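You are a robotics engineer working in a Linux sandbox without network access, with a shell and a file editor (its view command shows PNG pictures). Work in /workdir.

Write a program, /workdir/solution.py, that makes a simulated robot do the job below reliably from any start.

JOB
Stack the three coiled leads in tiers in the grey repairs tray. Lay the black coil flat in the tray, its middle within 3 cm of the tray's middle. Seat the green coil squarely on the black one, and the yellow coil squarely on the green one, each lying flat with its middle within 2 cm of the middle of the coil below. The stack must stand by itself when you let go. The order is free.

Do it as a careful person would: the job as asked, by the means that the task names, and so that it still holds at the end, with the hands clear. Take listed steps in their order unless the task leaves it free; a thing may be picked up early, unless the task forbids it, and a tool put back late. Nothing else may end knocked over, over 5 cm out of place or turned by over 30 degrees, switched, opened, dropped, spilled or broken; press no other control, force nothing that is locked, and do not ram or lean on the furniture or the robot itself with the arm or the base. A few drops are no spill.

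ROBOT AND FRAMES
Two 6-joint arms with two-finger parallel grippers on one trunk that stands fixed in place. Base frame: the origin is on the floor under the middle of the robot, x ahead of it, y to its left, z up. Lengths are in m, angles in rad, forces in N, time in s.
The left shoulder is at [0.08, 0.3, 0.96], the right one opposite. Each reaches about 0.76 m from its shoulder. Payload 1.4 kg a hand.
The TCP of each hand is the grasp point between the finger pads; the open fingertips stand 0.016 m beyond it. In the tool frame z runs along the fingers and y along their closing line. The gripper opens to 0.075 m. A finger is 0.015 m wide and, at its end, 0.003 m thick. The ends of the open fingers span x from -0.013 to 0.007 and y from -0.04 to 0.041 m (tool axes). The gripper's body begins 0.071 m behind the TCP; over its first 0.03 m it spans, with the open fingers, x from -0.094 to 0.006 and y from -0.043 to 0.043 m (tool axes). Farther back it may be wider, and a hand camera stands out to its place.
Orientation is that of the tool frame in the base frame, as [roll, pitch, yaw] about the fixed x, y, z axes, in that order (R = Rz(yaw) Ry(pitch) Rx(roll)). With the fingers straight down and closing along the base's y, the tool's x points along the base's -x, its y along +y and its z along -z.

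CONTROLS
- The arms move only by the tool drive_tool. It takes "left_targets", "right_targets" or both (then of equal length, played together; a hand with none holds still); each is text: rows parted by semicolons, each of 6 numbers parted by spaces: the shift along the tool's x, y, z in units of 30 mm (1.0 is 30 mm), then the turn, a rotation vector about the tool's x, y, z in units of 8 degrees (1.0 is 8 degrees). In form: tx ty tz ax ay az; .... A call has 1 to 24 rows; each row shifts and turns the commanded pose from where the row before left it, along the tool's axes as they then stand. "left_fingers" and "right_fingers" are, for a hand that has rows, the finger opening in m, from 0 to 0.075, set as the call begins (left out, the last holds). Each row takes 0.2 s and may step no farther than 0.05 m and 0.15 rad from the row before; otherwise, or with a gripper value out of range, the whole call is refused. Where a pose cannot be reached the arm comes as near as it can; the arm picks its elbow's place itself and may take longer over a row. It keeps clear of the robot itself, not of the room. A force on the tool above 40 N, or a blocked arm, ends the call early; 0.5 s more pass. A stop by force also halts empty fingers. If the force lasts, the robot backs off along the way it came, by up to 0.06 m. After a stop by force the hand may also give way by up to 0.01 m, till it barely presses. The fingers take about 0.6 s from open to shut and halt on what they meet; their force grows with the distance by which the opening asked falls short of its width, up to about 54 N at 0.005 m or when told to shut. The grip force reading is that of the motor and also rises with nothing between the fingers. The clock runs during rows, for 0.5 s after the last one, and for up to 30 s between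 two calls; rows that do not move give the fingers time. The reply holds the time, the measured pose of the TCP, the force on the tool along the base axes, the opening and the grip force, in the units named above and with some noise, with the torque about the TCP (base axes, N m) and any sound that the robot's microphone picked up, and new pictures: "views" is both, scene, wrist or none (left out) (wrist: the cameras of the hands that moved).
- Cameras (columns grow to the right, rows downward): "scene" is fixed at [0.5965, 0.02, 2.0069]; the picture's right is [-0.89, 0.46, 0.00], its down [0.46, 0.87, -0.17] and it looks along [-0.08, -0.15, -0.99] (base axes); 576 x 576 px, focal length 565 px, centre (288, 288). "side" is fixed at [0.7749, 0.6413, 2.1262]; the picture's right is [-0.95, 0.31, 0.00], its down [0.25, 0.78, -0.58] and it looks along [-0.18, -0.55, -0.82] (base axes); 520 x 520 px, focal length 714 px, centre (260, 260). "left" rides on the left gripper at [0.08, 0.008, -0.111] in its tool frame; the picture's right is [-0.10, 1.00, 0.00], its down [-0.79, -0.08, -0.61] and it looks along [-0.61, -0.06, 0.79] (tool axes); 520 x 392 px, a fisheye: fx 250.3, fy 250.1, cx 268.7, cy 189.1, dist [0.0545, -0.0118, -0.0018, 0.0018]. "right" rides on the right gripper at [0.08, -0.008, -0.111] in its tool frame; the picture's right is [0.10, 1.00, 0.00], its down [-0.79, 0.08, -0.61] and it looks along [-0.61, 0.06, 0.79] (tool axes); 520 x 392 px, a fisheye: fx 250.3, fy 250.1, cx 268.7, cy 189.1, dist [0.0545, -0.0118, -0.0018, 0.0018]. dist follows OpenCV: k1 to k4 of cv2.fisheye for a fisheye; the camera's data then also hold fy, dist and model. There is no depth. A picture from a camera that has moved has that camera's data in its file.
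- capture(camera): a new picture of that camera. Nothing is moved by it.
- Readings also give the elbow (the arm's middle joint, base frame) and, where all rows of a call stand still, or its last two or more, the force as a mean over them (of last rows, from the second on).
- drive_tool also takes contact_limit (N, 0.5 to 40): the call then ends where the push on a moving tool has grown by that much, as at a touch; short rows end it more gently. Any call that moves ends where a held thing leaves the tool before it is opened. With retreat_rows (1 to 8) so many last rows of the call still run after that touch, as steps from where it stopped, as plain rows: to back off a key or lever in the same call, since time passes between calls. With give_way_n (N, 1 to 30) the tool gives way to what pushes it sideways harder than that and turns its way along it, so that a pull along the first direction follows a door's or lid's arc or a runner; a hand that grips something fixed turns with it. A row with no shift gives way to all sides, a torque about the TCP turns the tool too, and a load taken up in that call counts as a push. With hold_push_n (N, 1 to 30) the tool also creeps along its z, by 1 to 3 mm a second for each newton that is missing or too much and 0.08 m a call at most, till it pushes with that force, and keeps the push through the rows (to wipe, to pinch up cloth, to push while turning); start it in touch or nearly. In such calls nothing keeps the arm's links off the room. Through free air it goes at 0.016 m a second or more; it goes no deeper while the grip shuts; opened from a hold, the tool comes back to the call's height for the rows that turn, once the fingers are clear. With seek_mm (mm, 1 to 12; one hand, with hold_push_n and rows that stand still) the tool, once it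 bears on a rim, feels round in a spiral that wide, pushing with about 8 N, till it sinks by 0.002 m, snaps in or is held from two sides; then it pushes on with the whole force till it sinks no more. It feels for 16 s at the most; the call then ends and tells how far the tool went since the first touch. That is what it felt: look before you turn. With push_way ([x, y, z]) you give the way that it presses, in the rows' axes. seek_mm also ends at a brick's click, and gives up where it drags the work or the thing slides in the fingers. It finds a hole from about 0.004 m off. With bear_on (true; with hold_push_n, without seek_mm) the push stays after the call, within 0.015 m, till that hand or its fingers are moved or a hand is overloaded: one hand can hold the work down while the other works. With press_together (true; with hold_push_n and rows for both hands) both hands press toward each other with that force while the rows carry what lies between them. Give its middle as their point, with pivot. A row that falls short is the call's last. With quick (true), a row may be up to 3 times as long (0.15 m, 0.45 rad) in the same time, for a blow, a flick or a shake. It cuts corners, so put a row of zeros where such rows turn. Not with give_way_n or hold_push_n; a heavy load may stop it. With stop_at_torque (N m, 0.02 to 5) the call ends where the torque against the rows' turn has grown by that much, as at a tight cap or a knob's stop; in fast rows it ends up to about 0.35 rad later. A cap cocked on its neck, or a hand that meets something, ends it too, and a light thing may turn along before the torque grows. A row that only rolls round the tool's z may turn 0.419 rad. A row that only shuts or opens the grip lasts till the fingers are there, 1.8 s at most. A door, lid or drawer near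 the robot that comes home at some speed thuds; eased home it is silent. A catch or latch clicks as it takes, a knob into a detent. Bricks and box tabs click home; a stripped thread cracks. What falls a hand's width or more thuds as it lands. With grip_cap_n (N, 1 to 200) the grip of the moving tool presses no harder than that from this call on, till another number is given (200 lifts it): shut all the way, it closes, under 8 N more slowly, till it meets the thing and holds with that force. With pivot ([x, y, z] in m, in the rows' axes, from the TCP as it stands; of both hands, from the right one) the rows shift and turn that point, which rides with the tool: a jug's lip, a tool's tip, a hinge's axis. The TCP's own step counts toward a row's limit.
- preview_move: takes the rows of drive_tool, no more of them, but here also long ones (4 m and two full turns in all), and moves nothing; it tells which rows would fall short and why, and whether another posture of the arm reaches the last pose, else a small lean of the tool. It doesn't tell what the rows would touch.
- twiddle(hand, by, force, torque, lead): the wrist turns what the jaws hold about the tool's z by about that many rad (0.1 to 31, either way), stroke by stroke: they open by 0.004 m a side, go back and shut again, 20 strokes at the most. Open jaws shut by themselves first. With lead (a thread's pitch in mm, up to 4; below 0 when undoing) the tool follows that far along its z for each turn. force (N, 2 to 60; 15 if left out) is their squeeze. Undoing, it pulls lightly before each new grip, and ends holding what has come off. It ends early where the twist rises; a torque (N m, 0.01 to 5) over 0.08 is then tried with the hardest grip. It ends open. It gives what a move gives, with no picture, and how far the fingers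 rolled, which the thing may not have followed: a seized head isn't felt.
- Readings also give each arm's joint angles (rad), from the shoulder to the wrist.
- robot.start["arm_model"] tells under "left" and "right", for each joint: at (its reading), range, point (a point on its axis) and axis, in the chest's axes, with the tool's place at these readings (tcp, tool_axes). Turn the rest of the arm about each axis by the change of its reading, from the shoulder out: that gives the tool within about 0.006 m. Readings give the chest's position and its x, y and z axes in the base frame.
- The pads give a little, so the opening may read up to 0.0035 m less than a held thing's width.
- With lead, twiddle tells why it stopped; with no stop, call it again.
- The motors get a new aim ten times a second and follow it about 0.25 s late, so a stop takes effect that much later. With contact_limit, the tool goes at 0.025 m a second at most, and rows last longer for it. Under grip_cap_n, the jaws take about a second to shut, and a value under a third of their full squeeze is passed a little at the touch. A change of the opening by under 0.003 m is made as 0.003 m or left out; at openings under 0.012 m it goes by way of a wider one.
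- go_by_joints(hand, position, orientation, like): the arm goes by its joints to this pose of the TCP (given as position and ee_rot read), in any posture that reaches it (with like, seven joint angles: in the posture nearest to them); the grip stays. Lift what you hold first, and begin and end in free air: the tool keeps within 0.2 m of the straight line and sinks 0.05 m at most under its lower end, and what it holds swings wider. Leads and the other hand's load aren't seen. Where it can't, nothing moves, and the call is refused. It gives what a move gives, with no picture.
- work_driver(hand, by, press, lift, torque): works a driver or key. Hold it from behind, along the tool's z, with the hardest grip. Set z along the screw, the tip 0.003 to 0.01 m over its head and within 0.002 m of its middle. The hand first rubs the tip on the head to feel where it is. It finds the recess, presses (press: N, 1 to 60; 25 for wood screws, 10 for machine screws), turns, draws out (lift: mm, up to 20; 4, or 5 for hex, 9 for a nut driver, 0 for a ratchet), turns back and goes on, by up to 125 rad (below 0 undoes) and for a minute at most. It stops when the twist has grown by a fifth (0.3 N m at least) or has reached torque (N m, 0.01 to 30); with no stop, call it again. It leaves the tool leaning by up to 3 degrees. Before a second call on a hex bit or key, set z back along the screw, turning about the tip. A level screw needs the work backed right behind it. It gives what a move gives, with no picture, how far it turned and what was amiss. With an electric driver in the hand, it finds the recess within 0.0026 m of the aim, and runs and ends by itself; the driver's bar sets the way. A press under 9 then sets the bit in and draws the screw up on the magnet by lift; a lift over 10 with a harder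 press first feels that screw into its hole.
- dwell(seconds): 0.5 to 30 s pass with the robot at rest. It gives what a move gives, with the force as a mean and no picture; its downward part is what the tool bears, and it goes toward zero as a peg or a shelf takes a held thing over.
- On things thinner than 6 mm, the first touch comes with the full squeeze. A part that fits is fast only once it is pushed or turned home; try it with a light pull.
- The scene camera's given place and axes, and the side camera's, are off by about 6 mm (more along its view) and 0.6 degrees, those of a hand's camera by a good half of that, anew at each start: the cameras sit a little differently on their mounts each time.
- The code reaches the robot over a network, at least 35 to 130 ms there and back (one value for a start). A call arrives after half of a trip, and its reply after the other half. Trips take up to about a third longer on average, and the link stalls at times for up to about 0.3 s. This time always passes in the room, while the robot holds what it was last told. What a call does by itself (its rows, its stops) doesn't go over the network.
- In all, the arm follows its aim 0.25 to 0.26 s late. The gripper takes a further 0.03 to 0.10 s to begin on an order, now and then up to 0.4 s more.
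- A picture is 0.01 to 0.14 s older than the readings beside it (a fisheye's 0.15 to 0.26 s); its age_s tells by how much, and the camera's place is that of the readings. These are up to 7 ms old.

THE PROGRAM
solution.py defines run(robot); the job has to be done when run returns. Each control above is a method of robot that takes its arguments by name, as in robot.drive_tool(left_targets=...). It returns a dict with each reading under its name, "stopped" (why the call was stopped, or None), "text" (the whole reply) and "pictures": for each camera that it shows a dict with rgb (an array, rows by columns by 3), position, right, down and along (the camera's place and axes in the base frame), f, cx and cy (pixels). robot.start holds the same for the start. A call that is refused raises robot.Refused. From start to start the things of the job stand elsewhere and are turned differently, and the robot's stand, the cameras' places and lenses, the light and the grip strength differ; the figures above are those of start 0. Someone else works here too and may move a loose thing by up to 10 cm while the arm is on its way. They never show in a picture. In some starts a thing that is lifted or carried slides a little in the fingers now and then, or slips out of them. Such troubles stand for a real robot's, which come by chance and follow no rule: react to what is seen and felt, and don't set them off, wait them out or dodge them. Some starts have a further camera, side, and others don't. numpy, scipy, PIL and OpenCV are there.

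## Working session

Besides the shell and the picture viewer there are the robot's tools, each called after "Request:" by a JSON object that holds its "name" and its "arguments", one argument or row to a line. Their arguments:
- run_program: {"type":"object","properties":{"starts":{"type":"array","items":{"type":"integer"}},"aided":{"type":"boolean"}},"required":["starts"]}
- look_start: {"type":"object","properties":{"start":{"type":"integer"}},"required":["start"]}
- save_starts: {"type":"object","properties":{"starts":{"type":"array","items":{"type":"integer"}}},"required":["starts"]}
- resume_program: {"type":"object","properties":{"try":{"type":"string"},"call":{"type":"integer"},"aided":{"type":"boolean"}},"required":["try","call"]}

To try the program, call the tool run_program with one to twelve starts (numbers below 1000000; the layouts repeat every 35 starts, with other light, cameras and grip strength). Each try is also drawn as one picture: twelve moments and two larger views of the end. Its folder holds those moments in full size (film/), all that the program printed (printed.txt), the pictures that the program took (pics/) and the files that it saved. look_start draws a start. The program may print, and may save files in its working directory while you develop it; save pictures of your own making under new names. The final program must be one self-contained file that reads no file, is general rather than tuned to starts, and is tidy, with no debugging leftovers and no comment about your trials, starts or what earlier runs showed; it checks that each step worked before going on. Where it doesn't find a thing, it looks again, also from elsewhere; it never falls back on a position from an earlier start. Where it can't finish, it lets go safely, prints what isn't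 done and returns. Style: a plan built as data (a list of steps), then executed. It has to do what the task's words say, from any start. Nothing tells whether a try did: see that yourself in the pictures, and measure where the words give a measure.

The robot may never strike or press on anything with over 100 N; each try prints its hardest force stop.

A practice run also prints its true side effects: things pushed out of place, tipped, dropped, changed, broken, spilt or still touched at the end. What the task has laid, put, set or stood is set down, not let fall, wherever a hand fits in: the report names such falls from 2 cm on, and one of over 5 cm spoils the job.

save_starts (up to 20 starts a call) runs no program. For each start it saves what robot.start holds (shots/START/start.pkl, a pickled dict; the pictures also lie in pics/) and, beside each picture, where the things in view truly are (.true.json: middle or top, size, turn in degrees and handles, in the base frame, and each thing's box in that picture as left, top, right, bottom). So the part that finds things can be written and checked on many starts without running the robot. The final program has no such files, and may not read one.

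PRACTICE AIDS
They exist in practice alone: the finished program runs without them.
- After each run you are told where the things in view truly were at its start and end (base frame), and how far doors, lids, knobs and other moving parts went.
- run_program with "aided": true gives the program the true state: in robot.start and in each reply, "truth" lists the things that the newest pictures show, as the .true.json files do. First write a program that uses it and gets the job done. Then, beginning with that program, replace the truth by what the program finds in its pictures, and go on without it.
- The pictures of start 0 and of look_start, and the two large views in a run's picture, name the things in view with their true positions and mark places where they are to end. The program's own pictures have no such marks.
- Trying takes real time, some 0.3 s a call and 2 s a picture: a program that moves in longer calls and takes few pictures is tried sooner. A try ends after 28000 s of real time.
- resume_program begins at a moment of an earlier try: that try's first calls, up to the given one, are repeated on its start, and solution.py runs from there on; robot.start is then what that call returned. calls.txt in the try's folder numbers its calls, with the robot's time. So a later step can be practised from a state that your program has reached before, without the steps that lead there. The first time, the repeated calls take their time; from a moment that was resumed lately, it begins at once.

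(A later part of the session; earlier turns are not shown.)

View /workdir/runs/026_start35003/film.png

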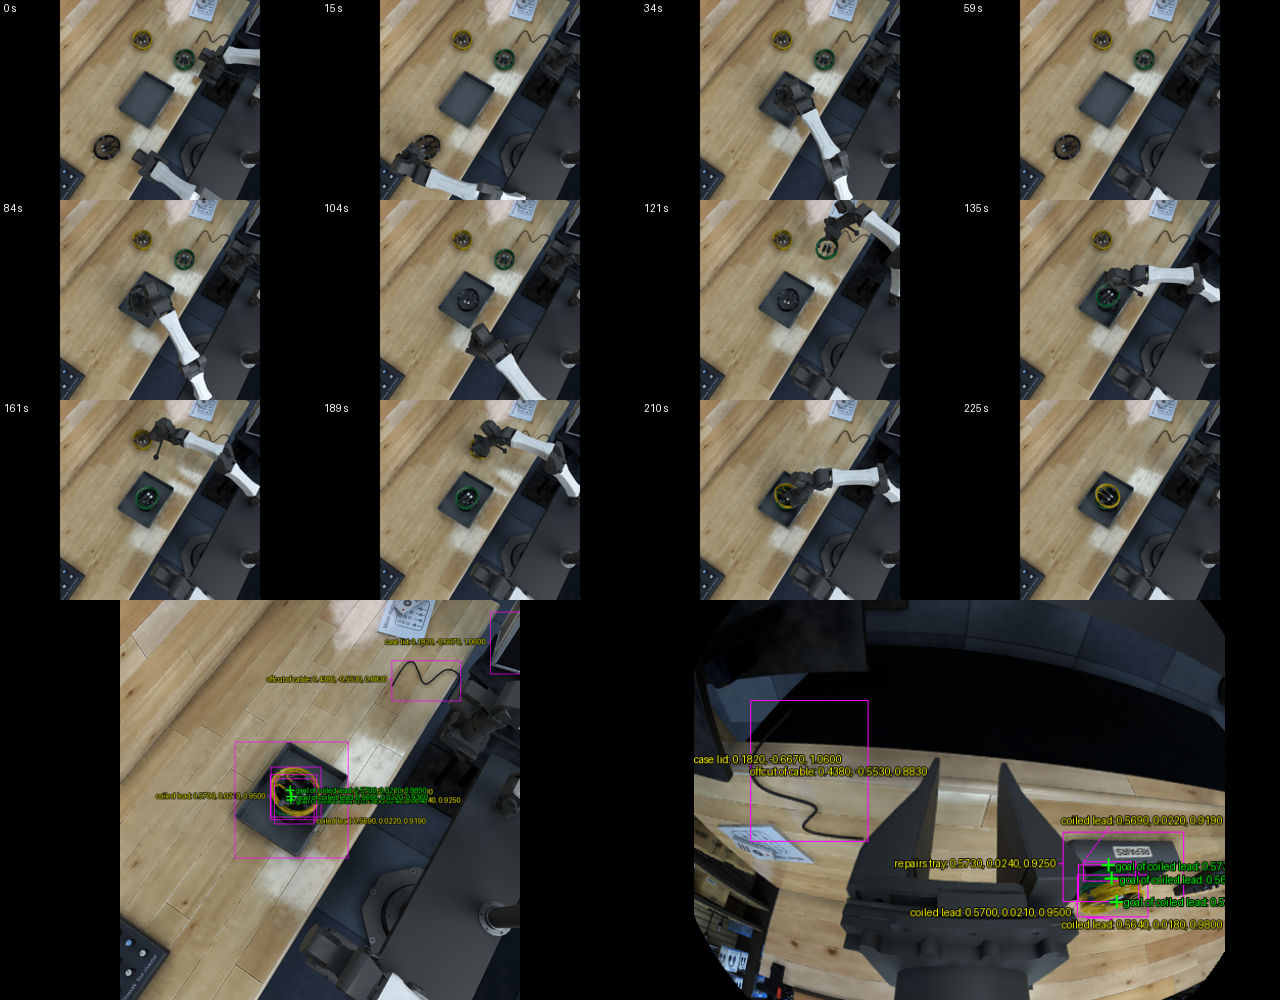

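View /workdir/runs/026_start35006/film.png

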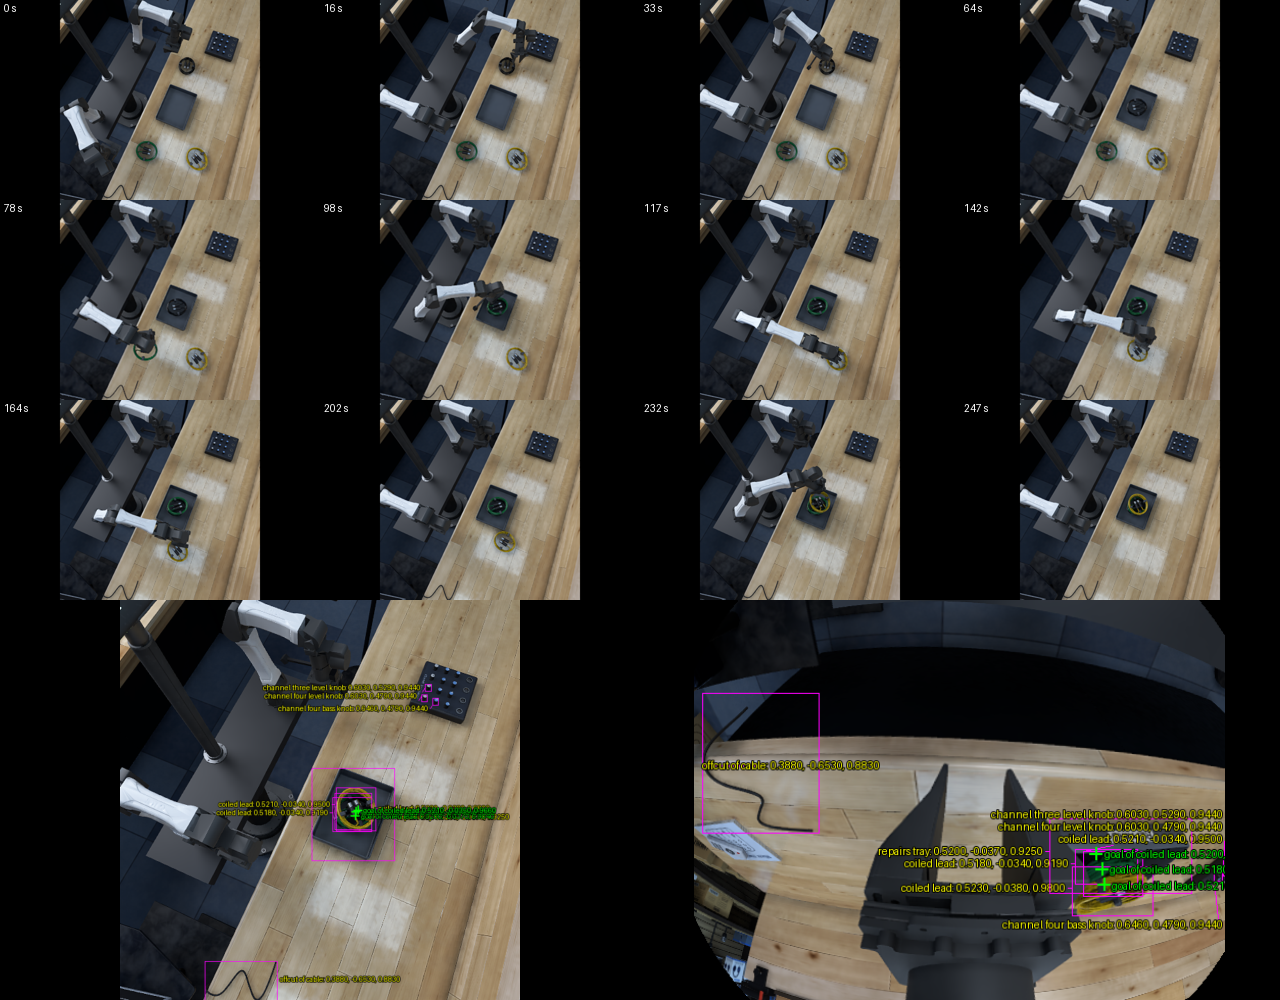

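Request:
{"name": "run_program", "arguments": {
  "starts": [35002,35004,35008,35010,35013,35015,35017,35018,35020,35021,35022,35023]
}}

```text
start 35002: the program ran to its end; ended at 166 s after 88 calls; force stops 0; side effects: none; picture: runs/027_start35002/film.png
truly, at the start (base frame, m): coiled lead middle [0.456, 0.111, 0.915], turned 162.0 degrees; repairs tray top [0.481, -0.15, 0.904], turned -90.0 degrees; coiled lead middle [0.444, -0.396, 0.915], turned 91.0 degrees; coiled lead middle [0.696, -0.302, 0.915], turned -10.0 degrees; offcut of cable middle [0.438, -0.603, 0.883]; channel four level knob middle [0.564, 0.369, 0.944], turned to 110.0 degrees (shut 0.0, open 270.0); channel three level knob middle [0.564, 0.419, 0.944], turned to 160.0 degrees (shut 0.0, open 270.0); repairs tray middle [0.481, -0.15, 0.925], turned -90.0 degrees; channel two level knob middle [0.564, 0.469, 0.944], turned to 135.0 degrees (shut 0.0, open 270.0); channel four bass knob middle [0.607, 0.369, 0.944], turned to 70.0 degrees (shut 0.0, open 270.0); channel three bass knob middle [0.607, 0.419, 0.944], turned to 110.0 degrees (shut 0.0, open 270.0); channel one level knob middle [0.564, 0.519, 0.944], turned to 70.0 degrees (shut 0.0, open 270.0); channel two bass knob middle [0.607, 0.469, 0.944], turned to 160.0 degrees (shut 0.0, open 270.0); small mixer middle [0.626, 0.444, 0.917], turned -90.0 degrees; channel four treble knob middle [0.65, 0.369, 0.944], turned to 135.0 degrees (shut 0.0, open 270.0); channel three treble knob middle [0.65, 0.419, 0.944], turned to 70.0 degrees (shut 0.0, open 270.0)
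truly, at the end (base frame, m): coiled lead middle [0.48, -0.151, 0.919], turned -138.0 degrees; repairs tray top [0.481, -0.15, 0.904], turned -90.0 degrees; coiled lead middle [0.48, -0.151, 0.949], turned 80.0 degrees; coiled lead middle [0.477, -0.15, 0.979], turned -1.0 degrees; repairs tray middle [0.481, -0.15, 0.925], turned -90.0 degrees; channel four level knob middle [0.564, 0.369, 0.944], turned to 110.0 degrees (shut 0.0, open 270.0); channel three level knob middle [0.564, 0.419, 0.944], turned to 160.0 degrees (shut 0.0, open 270.0); channel two level knob middle [0.564, 0.469, 0.944], turned to 135.0 degrees (shut 0.0, open 270.0); channel four bass knob middle [0.607, 0.369, 0.944], turned to 70.0 degrees (shut 0.0, open 270.0); offcut of cable middle [0.438, -0.603, 0.883]; channel three bass knob middle [0.607, 0.419, 0.944], turned to 110.0 degrees (shut 0.0, open 270.0); channel one level knob middle [0.564, 0.519, 0.944], turned to 70.0 degrees (shut 0.0, open 270.0); channel two bass knob middle [0.607, 0.469, 0.944], turned to 160.0 degrees (shut 0.0, open 270.0); small mixer middle [0.626, 0.444, 0.917], turned -90.0 degrees; channel four treble knob middle [0.65, 0.369, 0.944], turned to 135.0 degrees (shut 0.0, open 270.0); case lid middle [0.182, -0.717, 1.06], turned to 0.0 degrees (shut 0.0, open 88.0)
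truly, parts that move: channel four level knob turns from 0 (shut) to 270 (open) degrees: 110 at the start, 110 to 110 on the way, 110 at the end; channel three level knob turns from 0 (shut) to 270 (open) degrees: 160 at the start, 160 to 160 on the way, 160 at the end; channel two level knob turns from 0 (shut) to 270 (open) degrees: 135 at the start, 135 to 135 on the way, 135 at the end; channel four bass knob turns from 0 (shut) to 270 (open) degrees: 70 at the start, 70 to 70 on the way, 70 at the end; channel three bass knob turns from 0 (shut) to 270 (open) degrees: 110 at the start, 110 to 110 on the way, 110 at the end; channel one level knob turns from 0 (shut) to 270 (open) degrees: 70 at the start, 70 to 70 on the way, 70 at the end; channel two bass knob turns from 0 (shut) to 270 (open) degrees: 160 at the start, 160 to 160 on the way, 160 at the end; channel four treble knob turns from 0 (shut) to 270 (open) degrees: 135 at the start, 135 to 135 on the way, 135 at the end
Done: black, green and yellow are stacked in the tray.

start 35004: the program ran to its end; ended at 175 s after 91 calls; force stops 0; side effects: none; picture: runs/027_start35004/film.png
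truly, at the start (base frame, m): coiled lead middle [0.671, 0.304, 0.915], turned -39.0 degrees; repairs tray top [0.62, 0.022, 0.904], turned -90.0 degrees; coiled lead middle [0.512, -0.237, 0.915], turned 149.0 degrees; coiled lead middle [0.791, -0.32, 0.915], turned -131.0 degrees; offcut of cable middle [0.488, -0.553, 0.883]; case lid middle [0.232, -0.667, 1.06], turned to 0.0 degrees (shut 0.0, open 88.0); repairs tray middle [0.62, 0.022, 0.925], turned -90.0 degrees
truly, at the end (base frame, m): coiled lead middle [0.618, 0.019, 0.919], turned -67.0 degrees; repairs tray top [0.628, 0.016, 0.904], turned -90.0 degrees; coiled lead middle [0.618, 0.019, 0.95], turned 96.0 degrees; coiled lead middle [0.617, 0.019, 0.98], turned -69.0 degrees; case lid middle [0.232, -0.667, 1.06], turned to 0.0 degrees (shut 0.0, open 88.0); offcut of cable middle [0.488, -0.553, 0.883]
truly, parts that move: case lid turns from 0 (shut) to 88 (open) degrees: 0 at the start, 0 to 0 on the way, 0 at the end; channel four level knob turns from 0 (shut) to 270 (open) degrees: 110 at the start, 110 to 110 on the way, 110 at the end; channel four bass knob turns from 0 (shut) to 270 (open) degrees: 70 at the start, 70 to 70 on the way, 70 at the end; channel four treble knob turns from 0 (shut) to 270 (open) degrees: 135 at the start, 135 to 135 on the way, 135 at the end; channel three level knob turns from 0 (shut) to 270 (open) degrees: 160 at the start, 160 to 160 on the way, 160 at the end; channel three bass knob turns from 0 (shut) to 270 (open) degrees: 110 at the start, 110 to 110 on the way, 110 at the end; channel four input slides from 0 (shut) to 0 (open) mm: -0 at the start, -0 to -0 on the way, -0 at the end; channel three treble knob turns from 0 (shut) to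 270 (open) degrees: 70 at the start, 70 to 70 on the way, 70 at the end
Done: black, green and yellow are stacked in the tray.

start 35008: the program ran to its end; ended at 219 s after 120 calls; force stops 0; side effects: none; picture: runs/027_start35008/film.png
truly, at the start (base frame, m): coiled lead middle [0.673, 0.14, 0.915], turned -81.0 degrees; repairs tray top [0.673, -0.1, 0.904], turned -90.0 degrees; coiled lead middle [0.581, -0.429, 0.915], turned 63.0 degrees; coiled lead middle [0.798, -0.355, 0.915], turned 84.0 degrees; offcut of cable middle [0.388, -0.553, 0.883]; case lid middle [0.132, -0.667, 1.06], turned to 0.0 degrees (shut 0.0, open 88.0); microphone case middle [0.149, -0.746, 1.074], turned -168.0 degrees; manual middle [0.566, -0.72, 0.904], turned -76.0 degrees; foil pack middle [0.21, -0.755, 0.715], turned -80.0 degrees
truly, at the end (base frame, m): coiled lead middle [0.665, -0.089, 0.919], turned 111.0 degrees; repairs tray top [0.679, -0.096, 0.904], turned -91.0 degrees; coiled lead middle [0.671, -0.086, 0.95], turned 49.0 degrees; coiled lead middle [0.657, -0.089, 0.98], turned 106.0 degrees; offcut of cable middle [0.388, -0.553, 0.883]; case lid middle [0.132, -0.667, 1.06], turned to 0.0 degrees (shut 0.0, open 88.0)
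truly, parts that move: case lid turns from 0 (shut) to 88 (open) degrees: 0 at the start, 0 to 0 on the way, 0 at the end; channel four level knob turns from 0 (shut) to 270 (open) degrees: 110 at the start, 110 to 110 on the way, 110 at the end; channel four bass knob turns from 0 (shut) to 270 (open) degrees: 70 at the start, 70 to 70 on the way, 70 at the end; channel three level knob turns from 0 (shut) to 270 (open) degrees: 160 at the start, 160 to 160 on the way, 160 at the end; channel four treble knob turns from 0 (shut) to 270 (open) degrees: 135 at the start, 135 to 135 on the way, 135 at the end; channel three bass knob turns from 0 (shut) to 270 (open) degrees: 110 at the start, 110 to 110 on the way, 110 at the end; channel three treble knob turns from 0 (shut) to 270 (open) degrees: 70 at the start, 70 to 70 on the way, 70 at the end; channel two level knob turns from 0 (shut) to 270 (open) degrees: 135 at the start, 135 to 135 on the way, 135 at the end
Done: black, green and yellow are stacked in the tray.

start 35010: the program ran to its end; ended at 156 s after 89 calls; force stops 0; side effects: none; picture: runs/027_start35010/film.png
truly, at the start (base frame, m): coiled lead middle [0.515, 0.331, 0.915], turned 81.0 degrees; repairs tray top [0.52, 0.091, 0.904], turned -90.0 degrees; coiled lead middle [0.434, -0.165, 0.915], turned 23.0 degrees; coiled lead middle [0.732, -0.053, 0.915], turned 107.0 degrees; case lid middle [0.132, -0.567, 1.06], turned to 0.0 degrees (shut 0.0, open 88.0); offcut of cable middle [0.388, -0.453, 0.883]; foil pack middle [0.21, -0.655, 0.715], turned -80.0 degrees; manual middle [0.566, -0.62, 0.904], turned -76.0 degrees; remote control middle [0.576, -0.65, 0.915], turned -20.0 degrees; channel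 two level knob middle [0.603, 0.71, 0.944], turned to 135.0 degrees (shut 0.0, open 270.0)
truly, at the end (base frame, m): coiled lead middle [0.524, 0.09, 0.919], turned 120.0 degrees; repairs tray top [0.522, 0.088, 0.904], turned -90.0 degrees; coiled lead middle [0.524, 0.092, 0.95], turned 27.0 degrees; coiled lead middle [0.523, 0.091, 0.98], turned 138.0 degrees; offcut of cable middle [0.388, -0.453, 0.883]; case lid middle [0.132, -0.567, 1.06], turned to 0.0 degrees (shut 0.0, open 88.0); repairs tray middle [0.522, 0.088, 0.925], turned -90.0 degrees; microphone case middle [0.149, -0.646, 1.074], turned -168.0 degrees
truly, parts that move: case lid turns from 0 (shut) to 88 (open) degrees: 0 at the start, 0 to 0 on the way, 0 at the end; channel two level knob turns from 0 (shut) to 270 (open) degrees: 135 at the start, 135 to 135 on the way, 135 at the end; channel four treble knob turns from 0 (shut) to 270 (open) degrees: 135 at the start, 135 to 135 on the way, 135 at the end; channel four input slides from 0 (shut) to 0 (open) mm: -0 at the start, -0 to -0 on the way, -0 at the end; channel three treble knob turns from 0 (shut) to 270 (open) degrees: 70 at the start, 70 to 70 on the way, 70 at the end; channel three input slides from 0 (shut) to 0 (open) mm: -0 at the start, -0 to -0 on the way, -0 at the end; channel two bass knob turns from 0 (shut) to 270 (open) degrees: 160 at the start, 160 to 160 on the way, 160 at the end; channel two treble knob turns from 0 (shut) to 270 (open) degrees: 110 at the start, 110 to 110 on the way, 110 at the end
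Done: black, green and yellow are stacked in the tray.

start 35013: the program ran to its end; ended at 177 s after 98 calls; force stops 0; side effects: none; picture: runs/027_start35013/film.png
truly, at the start (base frame, m): coiled lead middle [0.527, 0.205, 0.915], turned -82.0 degrees; repairs tray top [0.52, -0.122, 0.904], turned -90.0 degrees; coiled lead middle [0.46, -0.371, 0.918], turned -90.0 degrees; coiled lead middle [0.786, -0.389, 0.915], turned 20.0 degrees; case lid middle [0.132, -0.567, 1.06], turned to 0.0 degrees (shut 0.0, open 88.0); rear case latch middle [0.221, -0.576, 1.174], turned to -0.0 degrees (shut 0.0, open 80.0); offcut of cable middle [0.387, -0.453, 0.883]; microphone case middle [0.149, -0.646, 1.074], turned -168.0 degrees; channel four level knob middle [0.603, 0.397, 0.944], turned to 110.0 degrees (shut 0.0, open 270.0); channel three level knob middle [0.603, 0.447, 0.944], turned to 160.0 degrees (shut 0.0, open 270.0); channel four bass knob middle [0.646, 0.397, 0.944], turned to 70.0 degrees (shut 0.0, open 270.0); channel two level knob middle [0.603, 0.497, 0.944], turned to 135.0 degrees (shut 0.0, open 270.0); foil pack middle [0.21, -0.655, 0.715], turned -80.0 degrees; channel three bass knob middle [0.646, 0.447, 0.944], turned to 110.0 degrees (shut 0.0, open 270.0); manual middle [0.566, -0.62, 0.904], turned -76.0 degrees; channel one level knob middle [0.603, 0.547, 0.944], turned to 70.0 degrees (shut 0.0, open 270.0)
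truly, at the end (base frame, m): coiled lead middle [0.529, -0.122, 0.919], turned -17.0 degrees; repairs tray top [0.526, -0.125, 0.904], turned -89.0 degrees; coiled lead middle [0.526, -0.126, 0.95], turned -155.0 degrees; coiled lead middle [0.525, -0.124, 0.98], turned -14.0 degrees; offcut of cable middle [0.386, -0.452, 0.883]; case lid middle [0.132, -0.567, 1.06], turned to 0.0 degrees (shut 0.0, open 88.0); rear case latch middle [0.221, -0.576, 1.174], turned to -0.0 degrees (shut 0.0, open 80.0); repairs tray middle [0.526, -0.125, 0.925], turned -89.0 degrees; channel four level knob middle [0.603, 0.397, 0.944], turned to 110.0 degrees (shut 0.0, open 270.0); microphone case middle [0.149, -0.646, 1.074], turned -168.0 degrees; channel three level knob middle [0.603, 0.447, 0.944], turned to 160.0 degrees (shut 0.0, open 270.0); channel two level knob middle [0.603, 0.497, 0.944], turned to 135.0 degrees (shut 0.0, open 270.0); channel four bass knob middle [0.646, 0.397, 0.944], turned to 70.0 degrees (shut 0.0, open 270.0); channel three bass knob middle [0.646, 0.447, 0.944], turned to 110.0 degrees (shut 0.0, open 270.0); channel one level knob middle [0.603, 0.547, 0.944], turned to 70.0 degrees (shut 0.0, open 270.0)
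truly, parts that move: case lid turns from 0 (shut) to 88 (open) degrees: 0 at the start, 0 to 0 on the way, 0 at the end; rear case latch turns from 0 (shut) to 80 (open) degrees: -0 at the start, -0 to -0 on the way, -0 at the end; channel four level knob turns from 0 (shut) to 270 (open) degrees: 110 at the start, 110 to 110 on the way, 110 at the end; channel three level knob turns from 0 (shut) to 270 (open) degrees: 160 at the start, 160 to 160 on the way, 160 at the end; channel four bass knob turns from 0 (shut) to 270 (open) degrees: 70 at the start, 70 to 70 on the way, 70 at the end; channel two level knob turns from 0 (shut) to 270 (open) degrees: 135 at the start, 135 to 135 on the way, 135 at the end; channel three bass knob turns from 0 (shut) to 270 (open) degrees: 110 at the start, 110 to 110 on the way, 110 at the end; channel one level knob turns from 0 (shut) to 270 (open) degrees: 70 at the start, 70 to 70 on the way, 70 at the end
Done: black, green and yellow are stacked in the tray.

start 35015: the program ran to its end; ended at 127 s after 77 calls; force stops 0; side effects: none; picture: runs/027_start35015/film.png
truly, at the start (base frame, m): coiled lead middle [0.566, 0.353, 0.915], turned 133.0 degrees; repairs tray top [0.57, -0.005, 0.904], turned -90.0 degrees; coiled lead middle [0.455, -0.287, 0.915], turned 120.0 degrees; coiled lead middle [0.686, -0.31, 0.915], turned 125.0 degrees; offcut of cable middle [0.438, -0.503, 0.883]; case lid middle [0.182, -0.617, 1.06], turned to 0.0 degrees (shut 0.0, open 88.0); repairs tray middle [0.57, -0.005, 0.925], turned -90.0 degrees; channel four level knob middle [0.653, 0.514, 0.944], turned to 110.0 degrees (shut 0.0, open 270.0); rear case latch middle [0.271, -0.626, 1.174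], turned to -0.0 degrees (shut 0.0, open 80.0); channel three level knob middle [0.653, 0.564, 0.944], turned to 160.0 degrees (shut 0.0, open 270.0); foil pack middle [0.26, -0.705, 0.715], turned -80.0 degrees
truly, at the end (base frame, m): coiled lead middle [0.568, -0.005, 0.919], turned 70.0 degrees; repairs tray top [0.571, -0.005, 0.904], turned -90.0 degrees; coiled lead middle [0.562, -0.01, 0.95], turned 174.0 degrees; coiled lead middle [0.56, -0.014, 0.98], turned 154.0 degrees; offcut of cable middle [0.438, -0.503, 0.883]; case lid middle [0.182, -0.617, 1.06], turned to 0.0 degrees (shut 0.0, open 88.0); rear case latch middle [0.271, -0.626, 1.174], turned to -0.0 degrees (shut 0.0, open 80.0); front case latch middle [0.104, -0.662, 1.174], turned to -0.0 degrees (shut 0.0, open 80.0); microphone case middle [0.199, -0.696, 1.074], turned -168.0 degrees
truly, parts that move: case lid turns from 0 (shut) to 88 (open) degrees: 0 at the start, 0 to 0 on the way, 0 at the end; channel four level knob turns from 0 (shut) to 270 (open) degrees: 110 at the start, 110 to 110 on the way, 110 at the end; rear case latch turns from 0 (shut) to 80 (open) degrees: -0 at the start, -0 to -0 on the way, -0 at the end; channel three level knob turns from 0 (shut) to 270 (open) degrees: 160 at the start, 160 to 160 on the way, 160 at the end; front case latch turns from 0 (shut) to 80 (open) degrees: -0 at the start, -0 to -0 on the way, -0 at the end; channel four bass knob turns from 0 (shut) to 270 (open) degrees: 70 at the start, 70 to 70 on the way, 70 at the end; channel three bass knob turns from 0 (shut) to 270 (open) degrees: 110 at the start, 110 to 110 on the way, 110 at the end; channel four treble knob turns from 0 (shut) to 270 (open) degrees: 135 at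 the start, 135 to 135 on the way, 135 at the end
Done: black, green and yellow are stacked in the tray.

start 35017: the program ran to its end; ended at 312 s after 161 calls; force stops 0; side effects: none; picture: runs/027_start35017/film.png
truly, at the start (base frame, m): coiled lead middle [0.58, 0.335, 0.915], turned -72.0 degrees; repairs tray top [0.697, 0.0, 0.904], turned -90.0 degrees; coiled lead middle [0.499, -0.273, 0.915], turned 93.0 degrees; coiled lead middle [0.802, -0.327, 0.915], turned 80.0 degrees; case lid middle [0.132, -0.567, 1.06], turned to 0.0 degrees (shut 0.0, open 88.0); rear case latch middle [0.221, -0.576, 1.174], turned to -0.0 degrees (shut 0.0, open 80.0); offcut of cable middle [0.388, -0.453, 0.883]; microphone case middle [0.149, -0.646, 1.074], turned -168.0 degrees; foil pack middle [0.21, -0.655, 0.715], turned -80.0 degrees; manual middle [0.566, -0.62, 0.904], turned -76.0 degrees; remote control middle [0.576, -0.65, 0.915], turned -20.0 degrees
truly, at the end (base frame, m): coiled lead middle [0.68, 0.0, 0.919], turned -102.0 degrees; repairs tray top [0.697, 0.0, 0.904], turned -90.0 degrees; coiled lead middle [0.674, -0.003, 0.95], turned 157.0 degrees; coiled lead middle [0.668, -0.004, 0.98], turned 111.0 degrees; offcut of cable middle [0.388, -0.453, 0.883]; case lid middle [0.132, -0.567, 1.06], turned to 0.0 degrees (shut 0.0, open 88.0); rear case latch middle [0.221, -0.576, 1.174], turned to -0.0 degrees (shut 0.0, open 80.0); microphone case middle [0.149, -0.646, 1.074], turned -168.0 degrees
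truly, parts that move: case lid turns from 0 (shut) to 88 (open) degrees: 0 at the start, 0 to 0 on the way, 0 at the end; rear case latch turns from 0 (shut) to 80 (open) degrees: -0 at the start, -0 to -0 on the way, -0 at the end; channel four level knob turns from 0 (shut) to 270 (open) degrees: 110 at the start, 110 to 110 on the way, 110 at the end; channel three level knob turns from 0 (shut) to 270 (open) degrees: 160 at the start, 160 to 160 on the way, 160 at the end; channel four bass knob turns from 0 (shut) to 270 (open) degrees: 70 at the start, 70 to 70 on the way, 70 at the end; channel three bass knob turns from 0 (shut) to 270 (open) degrees: 110 at the start, 110 to 110 on the way, 110 at the end; channel two level knob turns from 0 (shut) to 270 (open) degrees: 135 at the start, 135 to 135 on the way, 135 at the end; channel four treble knob turns from 0 (shut) to 270 (open) degrees: 135 at the start, 135 to 135 on the way, 135 at the end
Done: black, green and yellow are stacked in the tray.

start 35018: the program ran to its end; ended at 335 s after 170 calls; force stops 0; side effects: none; picture: runs/027_start35018/film.png
truly, at the start (base frame, m): coiled lead middle [0.568, 0.376, 0.915], turned -114.0 degrees; repairs tray top [0.675, 0.05, 0.904], turned -90.0 degrees; coiled lead middle [0.65, -0.193, 0.915], turned -5.0 degrees; coiled lead middle [0.833, -0.298, 0.915], turned -81.0 degrees; offcut of cable middle [0.438, -0.403, 0.883]; case lid middle [0.182, -0.517, 1.06], turned to 0.0 degrees (shut 0.0, open 88.0); foil pack middle [0.26, -0.605, 0.715], turned -80.0 degrees; rear case latch middle [0.271, -0.526, 1.174], turned to -0.0 degrees (shut 0.0, open 80.0); microphone case middle [0.199, -0.596, 1.074], turned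 -168.0 degrees; manual middle [0.616, -0.57, 0.904], turned -76.0 degrees; channel four level knob middle [0.758, 0.569, 0.944], turned to 110.0 degrees (shut 0.0, open 270.0); remote control middle [0.626, -0.6, 0.915], turned -20.0 degrees; channel three level knob middle [0.758, 0.619, 0.944], turned to 160.0 degrees (shut 0.0, open 270.0)
truly, at the end (base frame, m): coiled lead middle [0.66, 0.048, 0.919], turned -54.0 degrees; repairs tray top [0.676, 0.049, 0.904], turned -90.0 degrees; coiled lead middle [0.652, 0.048, 0.95], turned 96.0 degrees; coiled lead middle [0.652, 0.052, 0.98], turned 58.0 degrees; case lid middle [0.182, -0.517, 1.06], turned to 0.0 degrees (shut 0.0, open 88.0); offcut of cable middle [0.438, -0.403, 0.883]; rear case latch middle [0.271, -0.526, 1.174], turned to -0.0 degrees (shut 0.0, open 80.0); microphone case middle [0.199, -0.596, 1.074], turned -168.0 degrees; foil pack middle [0.26, -0.605, 0.715], turned -80.0 degrees
truly, parts that move: case lid turns from 0 (shut) to 88 (open) degrees: 0 at the start, 0 to 0 on the way, 0 at the end; rear case latch turns from 0 (shut) to 80 (open) degrees: -0 at the start, -0 to -0 on the way, -0 at the end; channel four level knob turns from 0 (shut) to 270 (open) degrees: 110 at the start, 110 to 110 on the way, 110 at the end; channel three level knob turns from 0 (shut) to 270 (open) degrees: 160 at the start, 160 to 160 on the way, 160 at the end; channel four bass knob turns from 0 (shut) to 270 (open) degrees: 70 at the start, 70 to 70 on the way, 70 at the end; channel three bass knob turns from 0 (shut) to 270 (open) degrees: 110 at the start, 110 to 110 on the way, 110 at the end; channel four treble knob turns from 0 (shut) to 270 (open) degrees: 135 at the start, 135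 to 135 on the way, 135 at the end; channel two level knob turns from 0 (shut) to 270 (open) degrees: 135 at the start, 135 to 135 on the way, 135 at the end
Done: black, green and yellow are stacked in the tray.

start 35020: the program ran to its end; ended at 175 s after 97 calls; force stops 0; side effects: none; picture: runs/027_start35020/film.png
truly, at the start (base frame, m): coiled lead middle [0.462, 0.27, 0.915], turned -69.0 degrees; repairs tray top [0.57, -0.084, 0.904], turned -90.0 degrees; coiled lead middle [0.481, -0.361, 0.915], turned -130.0 degrees; coiled lead middle [0.78, -0.313, 0.915], turned 73.0 degrees; offcut of cable middle [0.438, -0.603, 0.883]; repairs tray middle [0.57, -0.084, 0.925], turned -90.0 degrees; channel four level knob middle [0.653, 0.435, 0.944], turned to 110.0 degrees (shut 0.0, open 270.0); channel three level knob middle [0.653, 0.485, 0.944], turned to 160.0 degrees (shut 0.0, open 270.0); channel four bass knob middle [0.696, 0.435, 0.944], turned to 70.0 degrees (shut 0.0, open 270.0); channel two level knob middle [0.653, 0.535, 0.944], turned to 135.0 degrees (shut 0.0, open 270.0); channel three bass knob middle [0.696, 0.485, 0.944], turned to 110.0 degrees (shut 0.0, open 270.0)
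truly, at the end (base frame, m): coiled lead middle [0.572, -0.087, 0.919], turned -2.0 degrees; repairs tray top [0.574, -0.085, 0.904], turned -89.0 degrees; coiled lead middle [0.571, -0.088, 0.95], turned 176.0 degrees; coiled lead middle [0.567, -0.087, 0.98], turned 88.0 degrees; offcut of cable middle [0.438, -0.603, 0.883]; repairs tray middle [0.574, -0.085, 0.925], turned -89.0 degrees; case lid middle [0.182, -0.717, 1.06], turned to 0.0 degrees (shut 0.0, open 88.0); channel four level knob middle [0.653, 0.435, 0.944], turned to 110.0 degrees (shut 0.0, open 270.0)
truly, parts that move: channel four level knob turns from 0 (shut) to 270 (open) degrees: 110 at the start, 110 to 110 on the way, 110 at the end; channel three level knob turns from 0 (shut) to 270 (open) degrees: 160 at the start, 160 to 160 on the way, 160 at the end; channel four bass knob turns from 0 (shut) to 270 (open) degrees: 70 at the start, 70 to 70 on the way, 70 at the end; channel two level knob turns from 0 (shut) to 270 (open) degrees: 135 at the start, 135 to 135 on the way, 135 at the end; channel three bass knob turns from 0 (shut) to 270 (open) degrees: 110 at the start, 110 to 110 on the way, 110 at the end; case lid turns from 0 (shut) to 88 (open) degrees: 0 at the start, 0 to 0 on the way, 0 at the end; channel four treble knob turns from 0 (shut) to 270 (open) degrees: 135 at the start, 135 to 135 on the way, 135 at the end; channel three treble knob turns from 0 (shut) to 270 (open) degrees: 70 at the start, 70 to 70 on the way, 70 at the end
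Done: black, green and yellow are stacked in the tray.

start 35021: the program ran to its end; ended at 176 s after 100 calls; force stops 0; side effects: none; picture: runs/027_start35021/film.png
truly, at the start (base frame, m): coiled lead middle [0.544, 0.302, 0.915], turned 115.0 degrees; repairs tray top [0.57, 0.03, 0.904], turned -90.0 degrees; coiled lead middle [0.434, -0.193, 0.915], turned 107.0 degrees; coiled lead middle [0.776, -0.28, 0.915], turned 114.0 degrees; offcut of cable middle [0.438, -0.553, 0.883]; case lid middle [0.182, -0.667, 1.06], turned to 0.0 degrees (shut 0.0, open 88.0); repairs tray middle [0.57, 0.03, 0.925], turned -90.0 degrees; foil pack middle [0.26, -0.755, 0.715], turned -80.0 degrees; channel four level knob middle [0.653, 0.548, 0.944], turned to 110.0 degrees (shut 0.0, open 270.0); microphone case middle [0.199, -0.746, 1.074], turned -168.0 degrees
truly, at the end (base frame, m): coiled lead middle [0.567, 0.033, 0.919], turned 178.0 degrees; repairs tray top [0.571, 0.03, 0.904], turned -90.0 degrees; coiled lead middle [0.569, 0.032, 0.95], turned 82.0 degrees; coiled lead middle [0.565, 0.029, 0.979], turned 175.0 degrees; offcut of cable middle [0.438, -0.553, 0.883]; case lid middle [0.182, -0.667, 1.06], turned to 0.0 degrees (shut 0.0, open 88.0); repairs tray middle [0.571, 0.03, 0.925], turned -90.0 degrees
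truly, parts that move: case lid turns from 0 (shut) to 88 (open) degrees: 0 at the start, 0 to 0 on the way, 0 at the end; channel four level knob turns from 0 (shut) to 270 (open) degrees: 110 at the start, 110 to 110 on the way, 110 at the end; channel four bass knob turns from 0 (shut) to 270 (open) degrees: 70 at the start, 70 to 70 on the way, 70 at the end; channel three level knob turns from 0 (shut) to 270 (open) degrees: 160 at the start, 160 to 160 on the way, 160 at the end; channel four treble knob turns from 0 (shut) to 270 (open) degrees: 135 at the start, 135 to 135 on the way, 135 at the end; channel three bass knob turns from 0 (shut) to 270 (open) degrees: 110 at the start, 110 to 110 on the way, 110 at the end; channel two level knob turns from 0 (shut) to 270 (open) degrees: 135 at the start, 135 to 135 on the way, 135 at the end; channel three treble knob turns from 0 (shut) to 270 (open) degrees: 70 at the start, 70 to 70 on the way, 70 at the end
Done: black, green and yellow are stacked in the tray.

start 35022: the program ran to its end; ended at 172 s after 97 calls; force stops 0; side effects: none; picture: runs/027_start35022/film.png
truly, at the start (base frame, m): coiled lead middle [0.566, 0.453, 0.915], turned 43.0 degrees; repairs tray top [0.57, 0.092, 0.904], turned -90.0 degrees; coiled lead middle [0.561, -0.141, 0.915], turned -104.0 degrees; coiled lead middle [0.785, -0.192, 0.915], turned 176.0 degrees; offcut of cable middle [0.438, -0.453, 0.883]; case lid middle [0.182, -0.567, 1.06], turned to 0.0 degrees (shut 0.0, open 88.0); channel four level knob middle [0.653, 0.611, 0.944], turned to 110.0 degrees (shut 0.0, open 270.0); channel three level knob middle [0.653, 0.661, 0.944], turned to 160.0 degrees (shut 0.0,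 open 270.0); channel two level knob middle [0.653, 0.711, 0.944], turned to 135.0 degrees (shut 0.0, open 270.0); foil pack middle [0.26, -0.655, 0.715], turned -80.0 degrees; channel four bass knob middle [0.696, 0.611, 0.944], turned to 70.0 degrees (shut 0.0, open 270.0); channel one level knob middle [0.653, 0.761, 0.944], turned to 70.0 degrees (shut 0.0, open 270.0); channel three bass knob middle [0.696, 0.661, 0.944], turned to 110.0 degrees (shut 0.0, open 270.0); microphone case middle [0.199, -0.646, 1.074], turned -168.0 degrees; channel two bass knob middle [0.696, 0.711, 0.944], turned to 160.0 degrees (shut 0.0, open 270.0); small mixer middle [0.715, 0.686, 0.917], turned -90.0 degrees
truly, at the end (base frame, m): coiled lead middle [0.571, 0.091, 0.919], turned 10.0 degrees; repairs tray top [0.572, 0.091, 0.904], turned -90.0 degrees; coiled lead middle [0.573, 0.09, 0.95], turned -89.0 degrees; coiled lead middle [0.567, 0.086, 0.98], turned -154.0 degrees; case lid middle [0.182, -0.567, 1.06], turned to 0.0 degrees (shut 0.0, open 88.0); offcut of cable middle [0.438, -0.453, 0.883]; microphone case middle [0.199, -0.646, 1.074], turned -168.0 degrees; repairs tray middle [0.572, 0.091, 0.925], turned -90.0 degrees
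truly, parts that move: case lid turns from 0 (shut) to 88 (open) degrees: 0 at the start, 0 to 0 on the way, 0 at the end; channel four level knob turns from 0 (shut) to 270 (open) degrees: 110 at the start, 110 to 110 on the way, 110 at the end; channel three level knob turns from 0 (shut) to 270 (open) degrees: 160 at the start, 160 to 160 on the way, 160 at the end; channel two level knob turns from 0 (shut) to 270 (open) degrees: 135 at the start, 135 to 135 on the way, 135 at the end; channel four bass knob turns from 0 (shut) to 270 (open) degrees: 70 at the start, 70 to 70 on the way, 70 at the end; channel one level knob turns from 0 (shut) to 270 (open) degrees: 70 at the start, 70 to 70 on the way, 70 at the end; channel three bass knob turns from 0 (shut) to 270 (open) degrees: 110 at the start, 110 to 110 on the way, 110 at the end; channel two bass knob turns from 0 (shut) to 270 (open) degrees: 160 at the start, 160 to 160 on the way, 160 at the end
Done: black, green and yellow are stacked in the tray.

start 35023: the program ran to its end; ended at 246 s after 137 calls; force stops 0; side effects: none; picture: runs/027_start35023/film.png
truly, at the start (base frame, m): coiled lead middle [0.468, 0.513, 0.915], turned 21.0 degrees; repairs tray top [0.57, 0.178, 0.904], turned -90.0 degrees; coiled lead middle [0.549, -0.166, 0.915], turned -178.0 degrees; coiled lead middle [0.751, -0.117, 0.915], turned 6.0 degrees; offcut of cable middle [0.438, -0.453, 0.883]; case lid middle [0.182, -0.567, 1.06], turned to 0.0 degrees (shut 0.0, open 88.0); foil pack middle [0.26, -0.655, 0.715], turned -80.0 degrees; channel four level knob middle [0.653, 0.697, 0.944], turned to 110.0 degrees (shut 0.0, open 270.0); channel three level knob middle [0.653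, 0.747, 0.944], turned to 160.0 degrees (shut 0.0, open 270.0); microphone case middle [0.199, -0.646, 1.074], turned -168.0 degrees; channel two level knob middle [0.653, 0.797, 0.944], turned to 135.0 degrees (shut 0.0, open 270.0); channel four bass knob middle [0.696, 0.697, 0.944], turned to 70.0 degrees (shut 0.0, open 270.0); manual middle [0.616, -0.62, 0.904], turned -76.0 degrees
truly, at the end (base frame, m): coiled lead middle [0.57, 0.18, 0.919], turned -74.0 degrees; repairs tray top [0.573, 0.178, 0.904], turned -90.0 degrees; coiled lead middle [0.567, 0.179, 0.95], turned -45.0 degrees; coiled lead middle [0.566, 0.18, 0.98], turned 33.0 degrees; case lid middle [0.182, -0.567, 1.06], turned to 0.0 degrees (shut 0.0, open 88.0); offcut of cable middle [0.438, -0.453, 0.883]; rear case latch middle [0.271, -0.576, 1.174], turned to -0.0 degrees (shut 0.0, open 80.0); repairs tray middle [0.573, 0.178, 0.925], turned -90.0 degrees; microphone case middle [0.199, -0.646, 1.074], turned -168.0 degrees
truly, parts that move: case lid turns from 0 (shut) to 88 (open) degrees: 0 at the start, 0 to 0 on the way, 0 at the end; channel four level knob turns from 0 (shut) to 270 (open) degrees: 110 at the start, 110 to 110 on the way, 110 at the end; channel three level knob turns from 0 (shut) to 270 (open) degrees: 160 at the start, 160 to 160 on the way, 160 at the end; channel two level knob turns from 0 (shut) to 270 (open) degrees: 135 at the start, 135 to 135 on the way, 135 at the end; channel four bass knob turns from 0 (shut) to 270 (open) degrees: 70 at the start, 70 to 70 on the way, 70 at the end; channel four treble knob turns from 0 (shut) to 270 (open) degrees: 135 at the start, 135 to 135 on the way, 135 at the end; channel three bass knob turns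 from 0 (shut) to 270 (open) degrees: 110 at the start, 110 to 110 on the way, 110 at the end; channel three treble knob turns from 0 (shut) to 270 (open) degrees: 70 at the start, 70 to 70 on the way, 70 at the end
Done: black, green and yellow are stacked in the tray.
```

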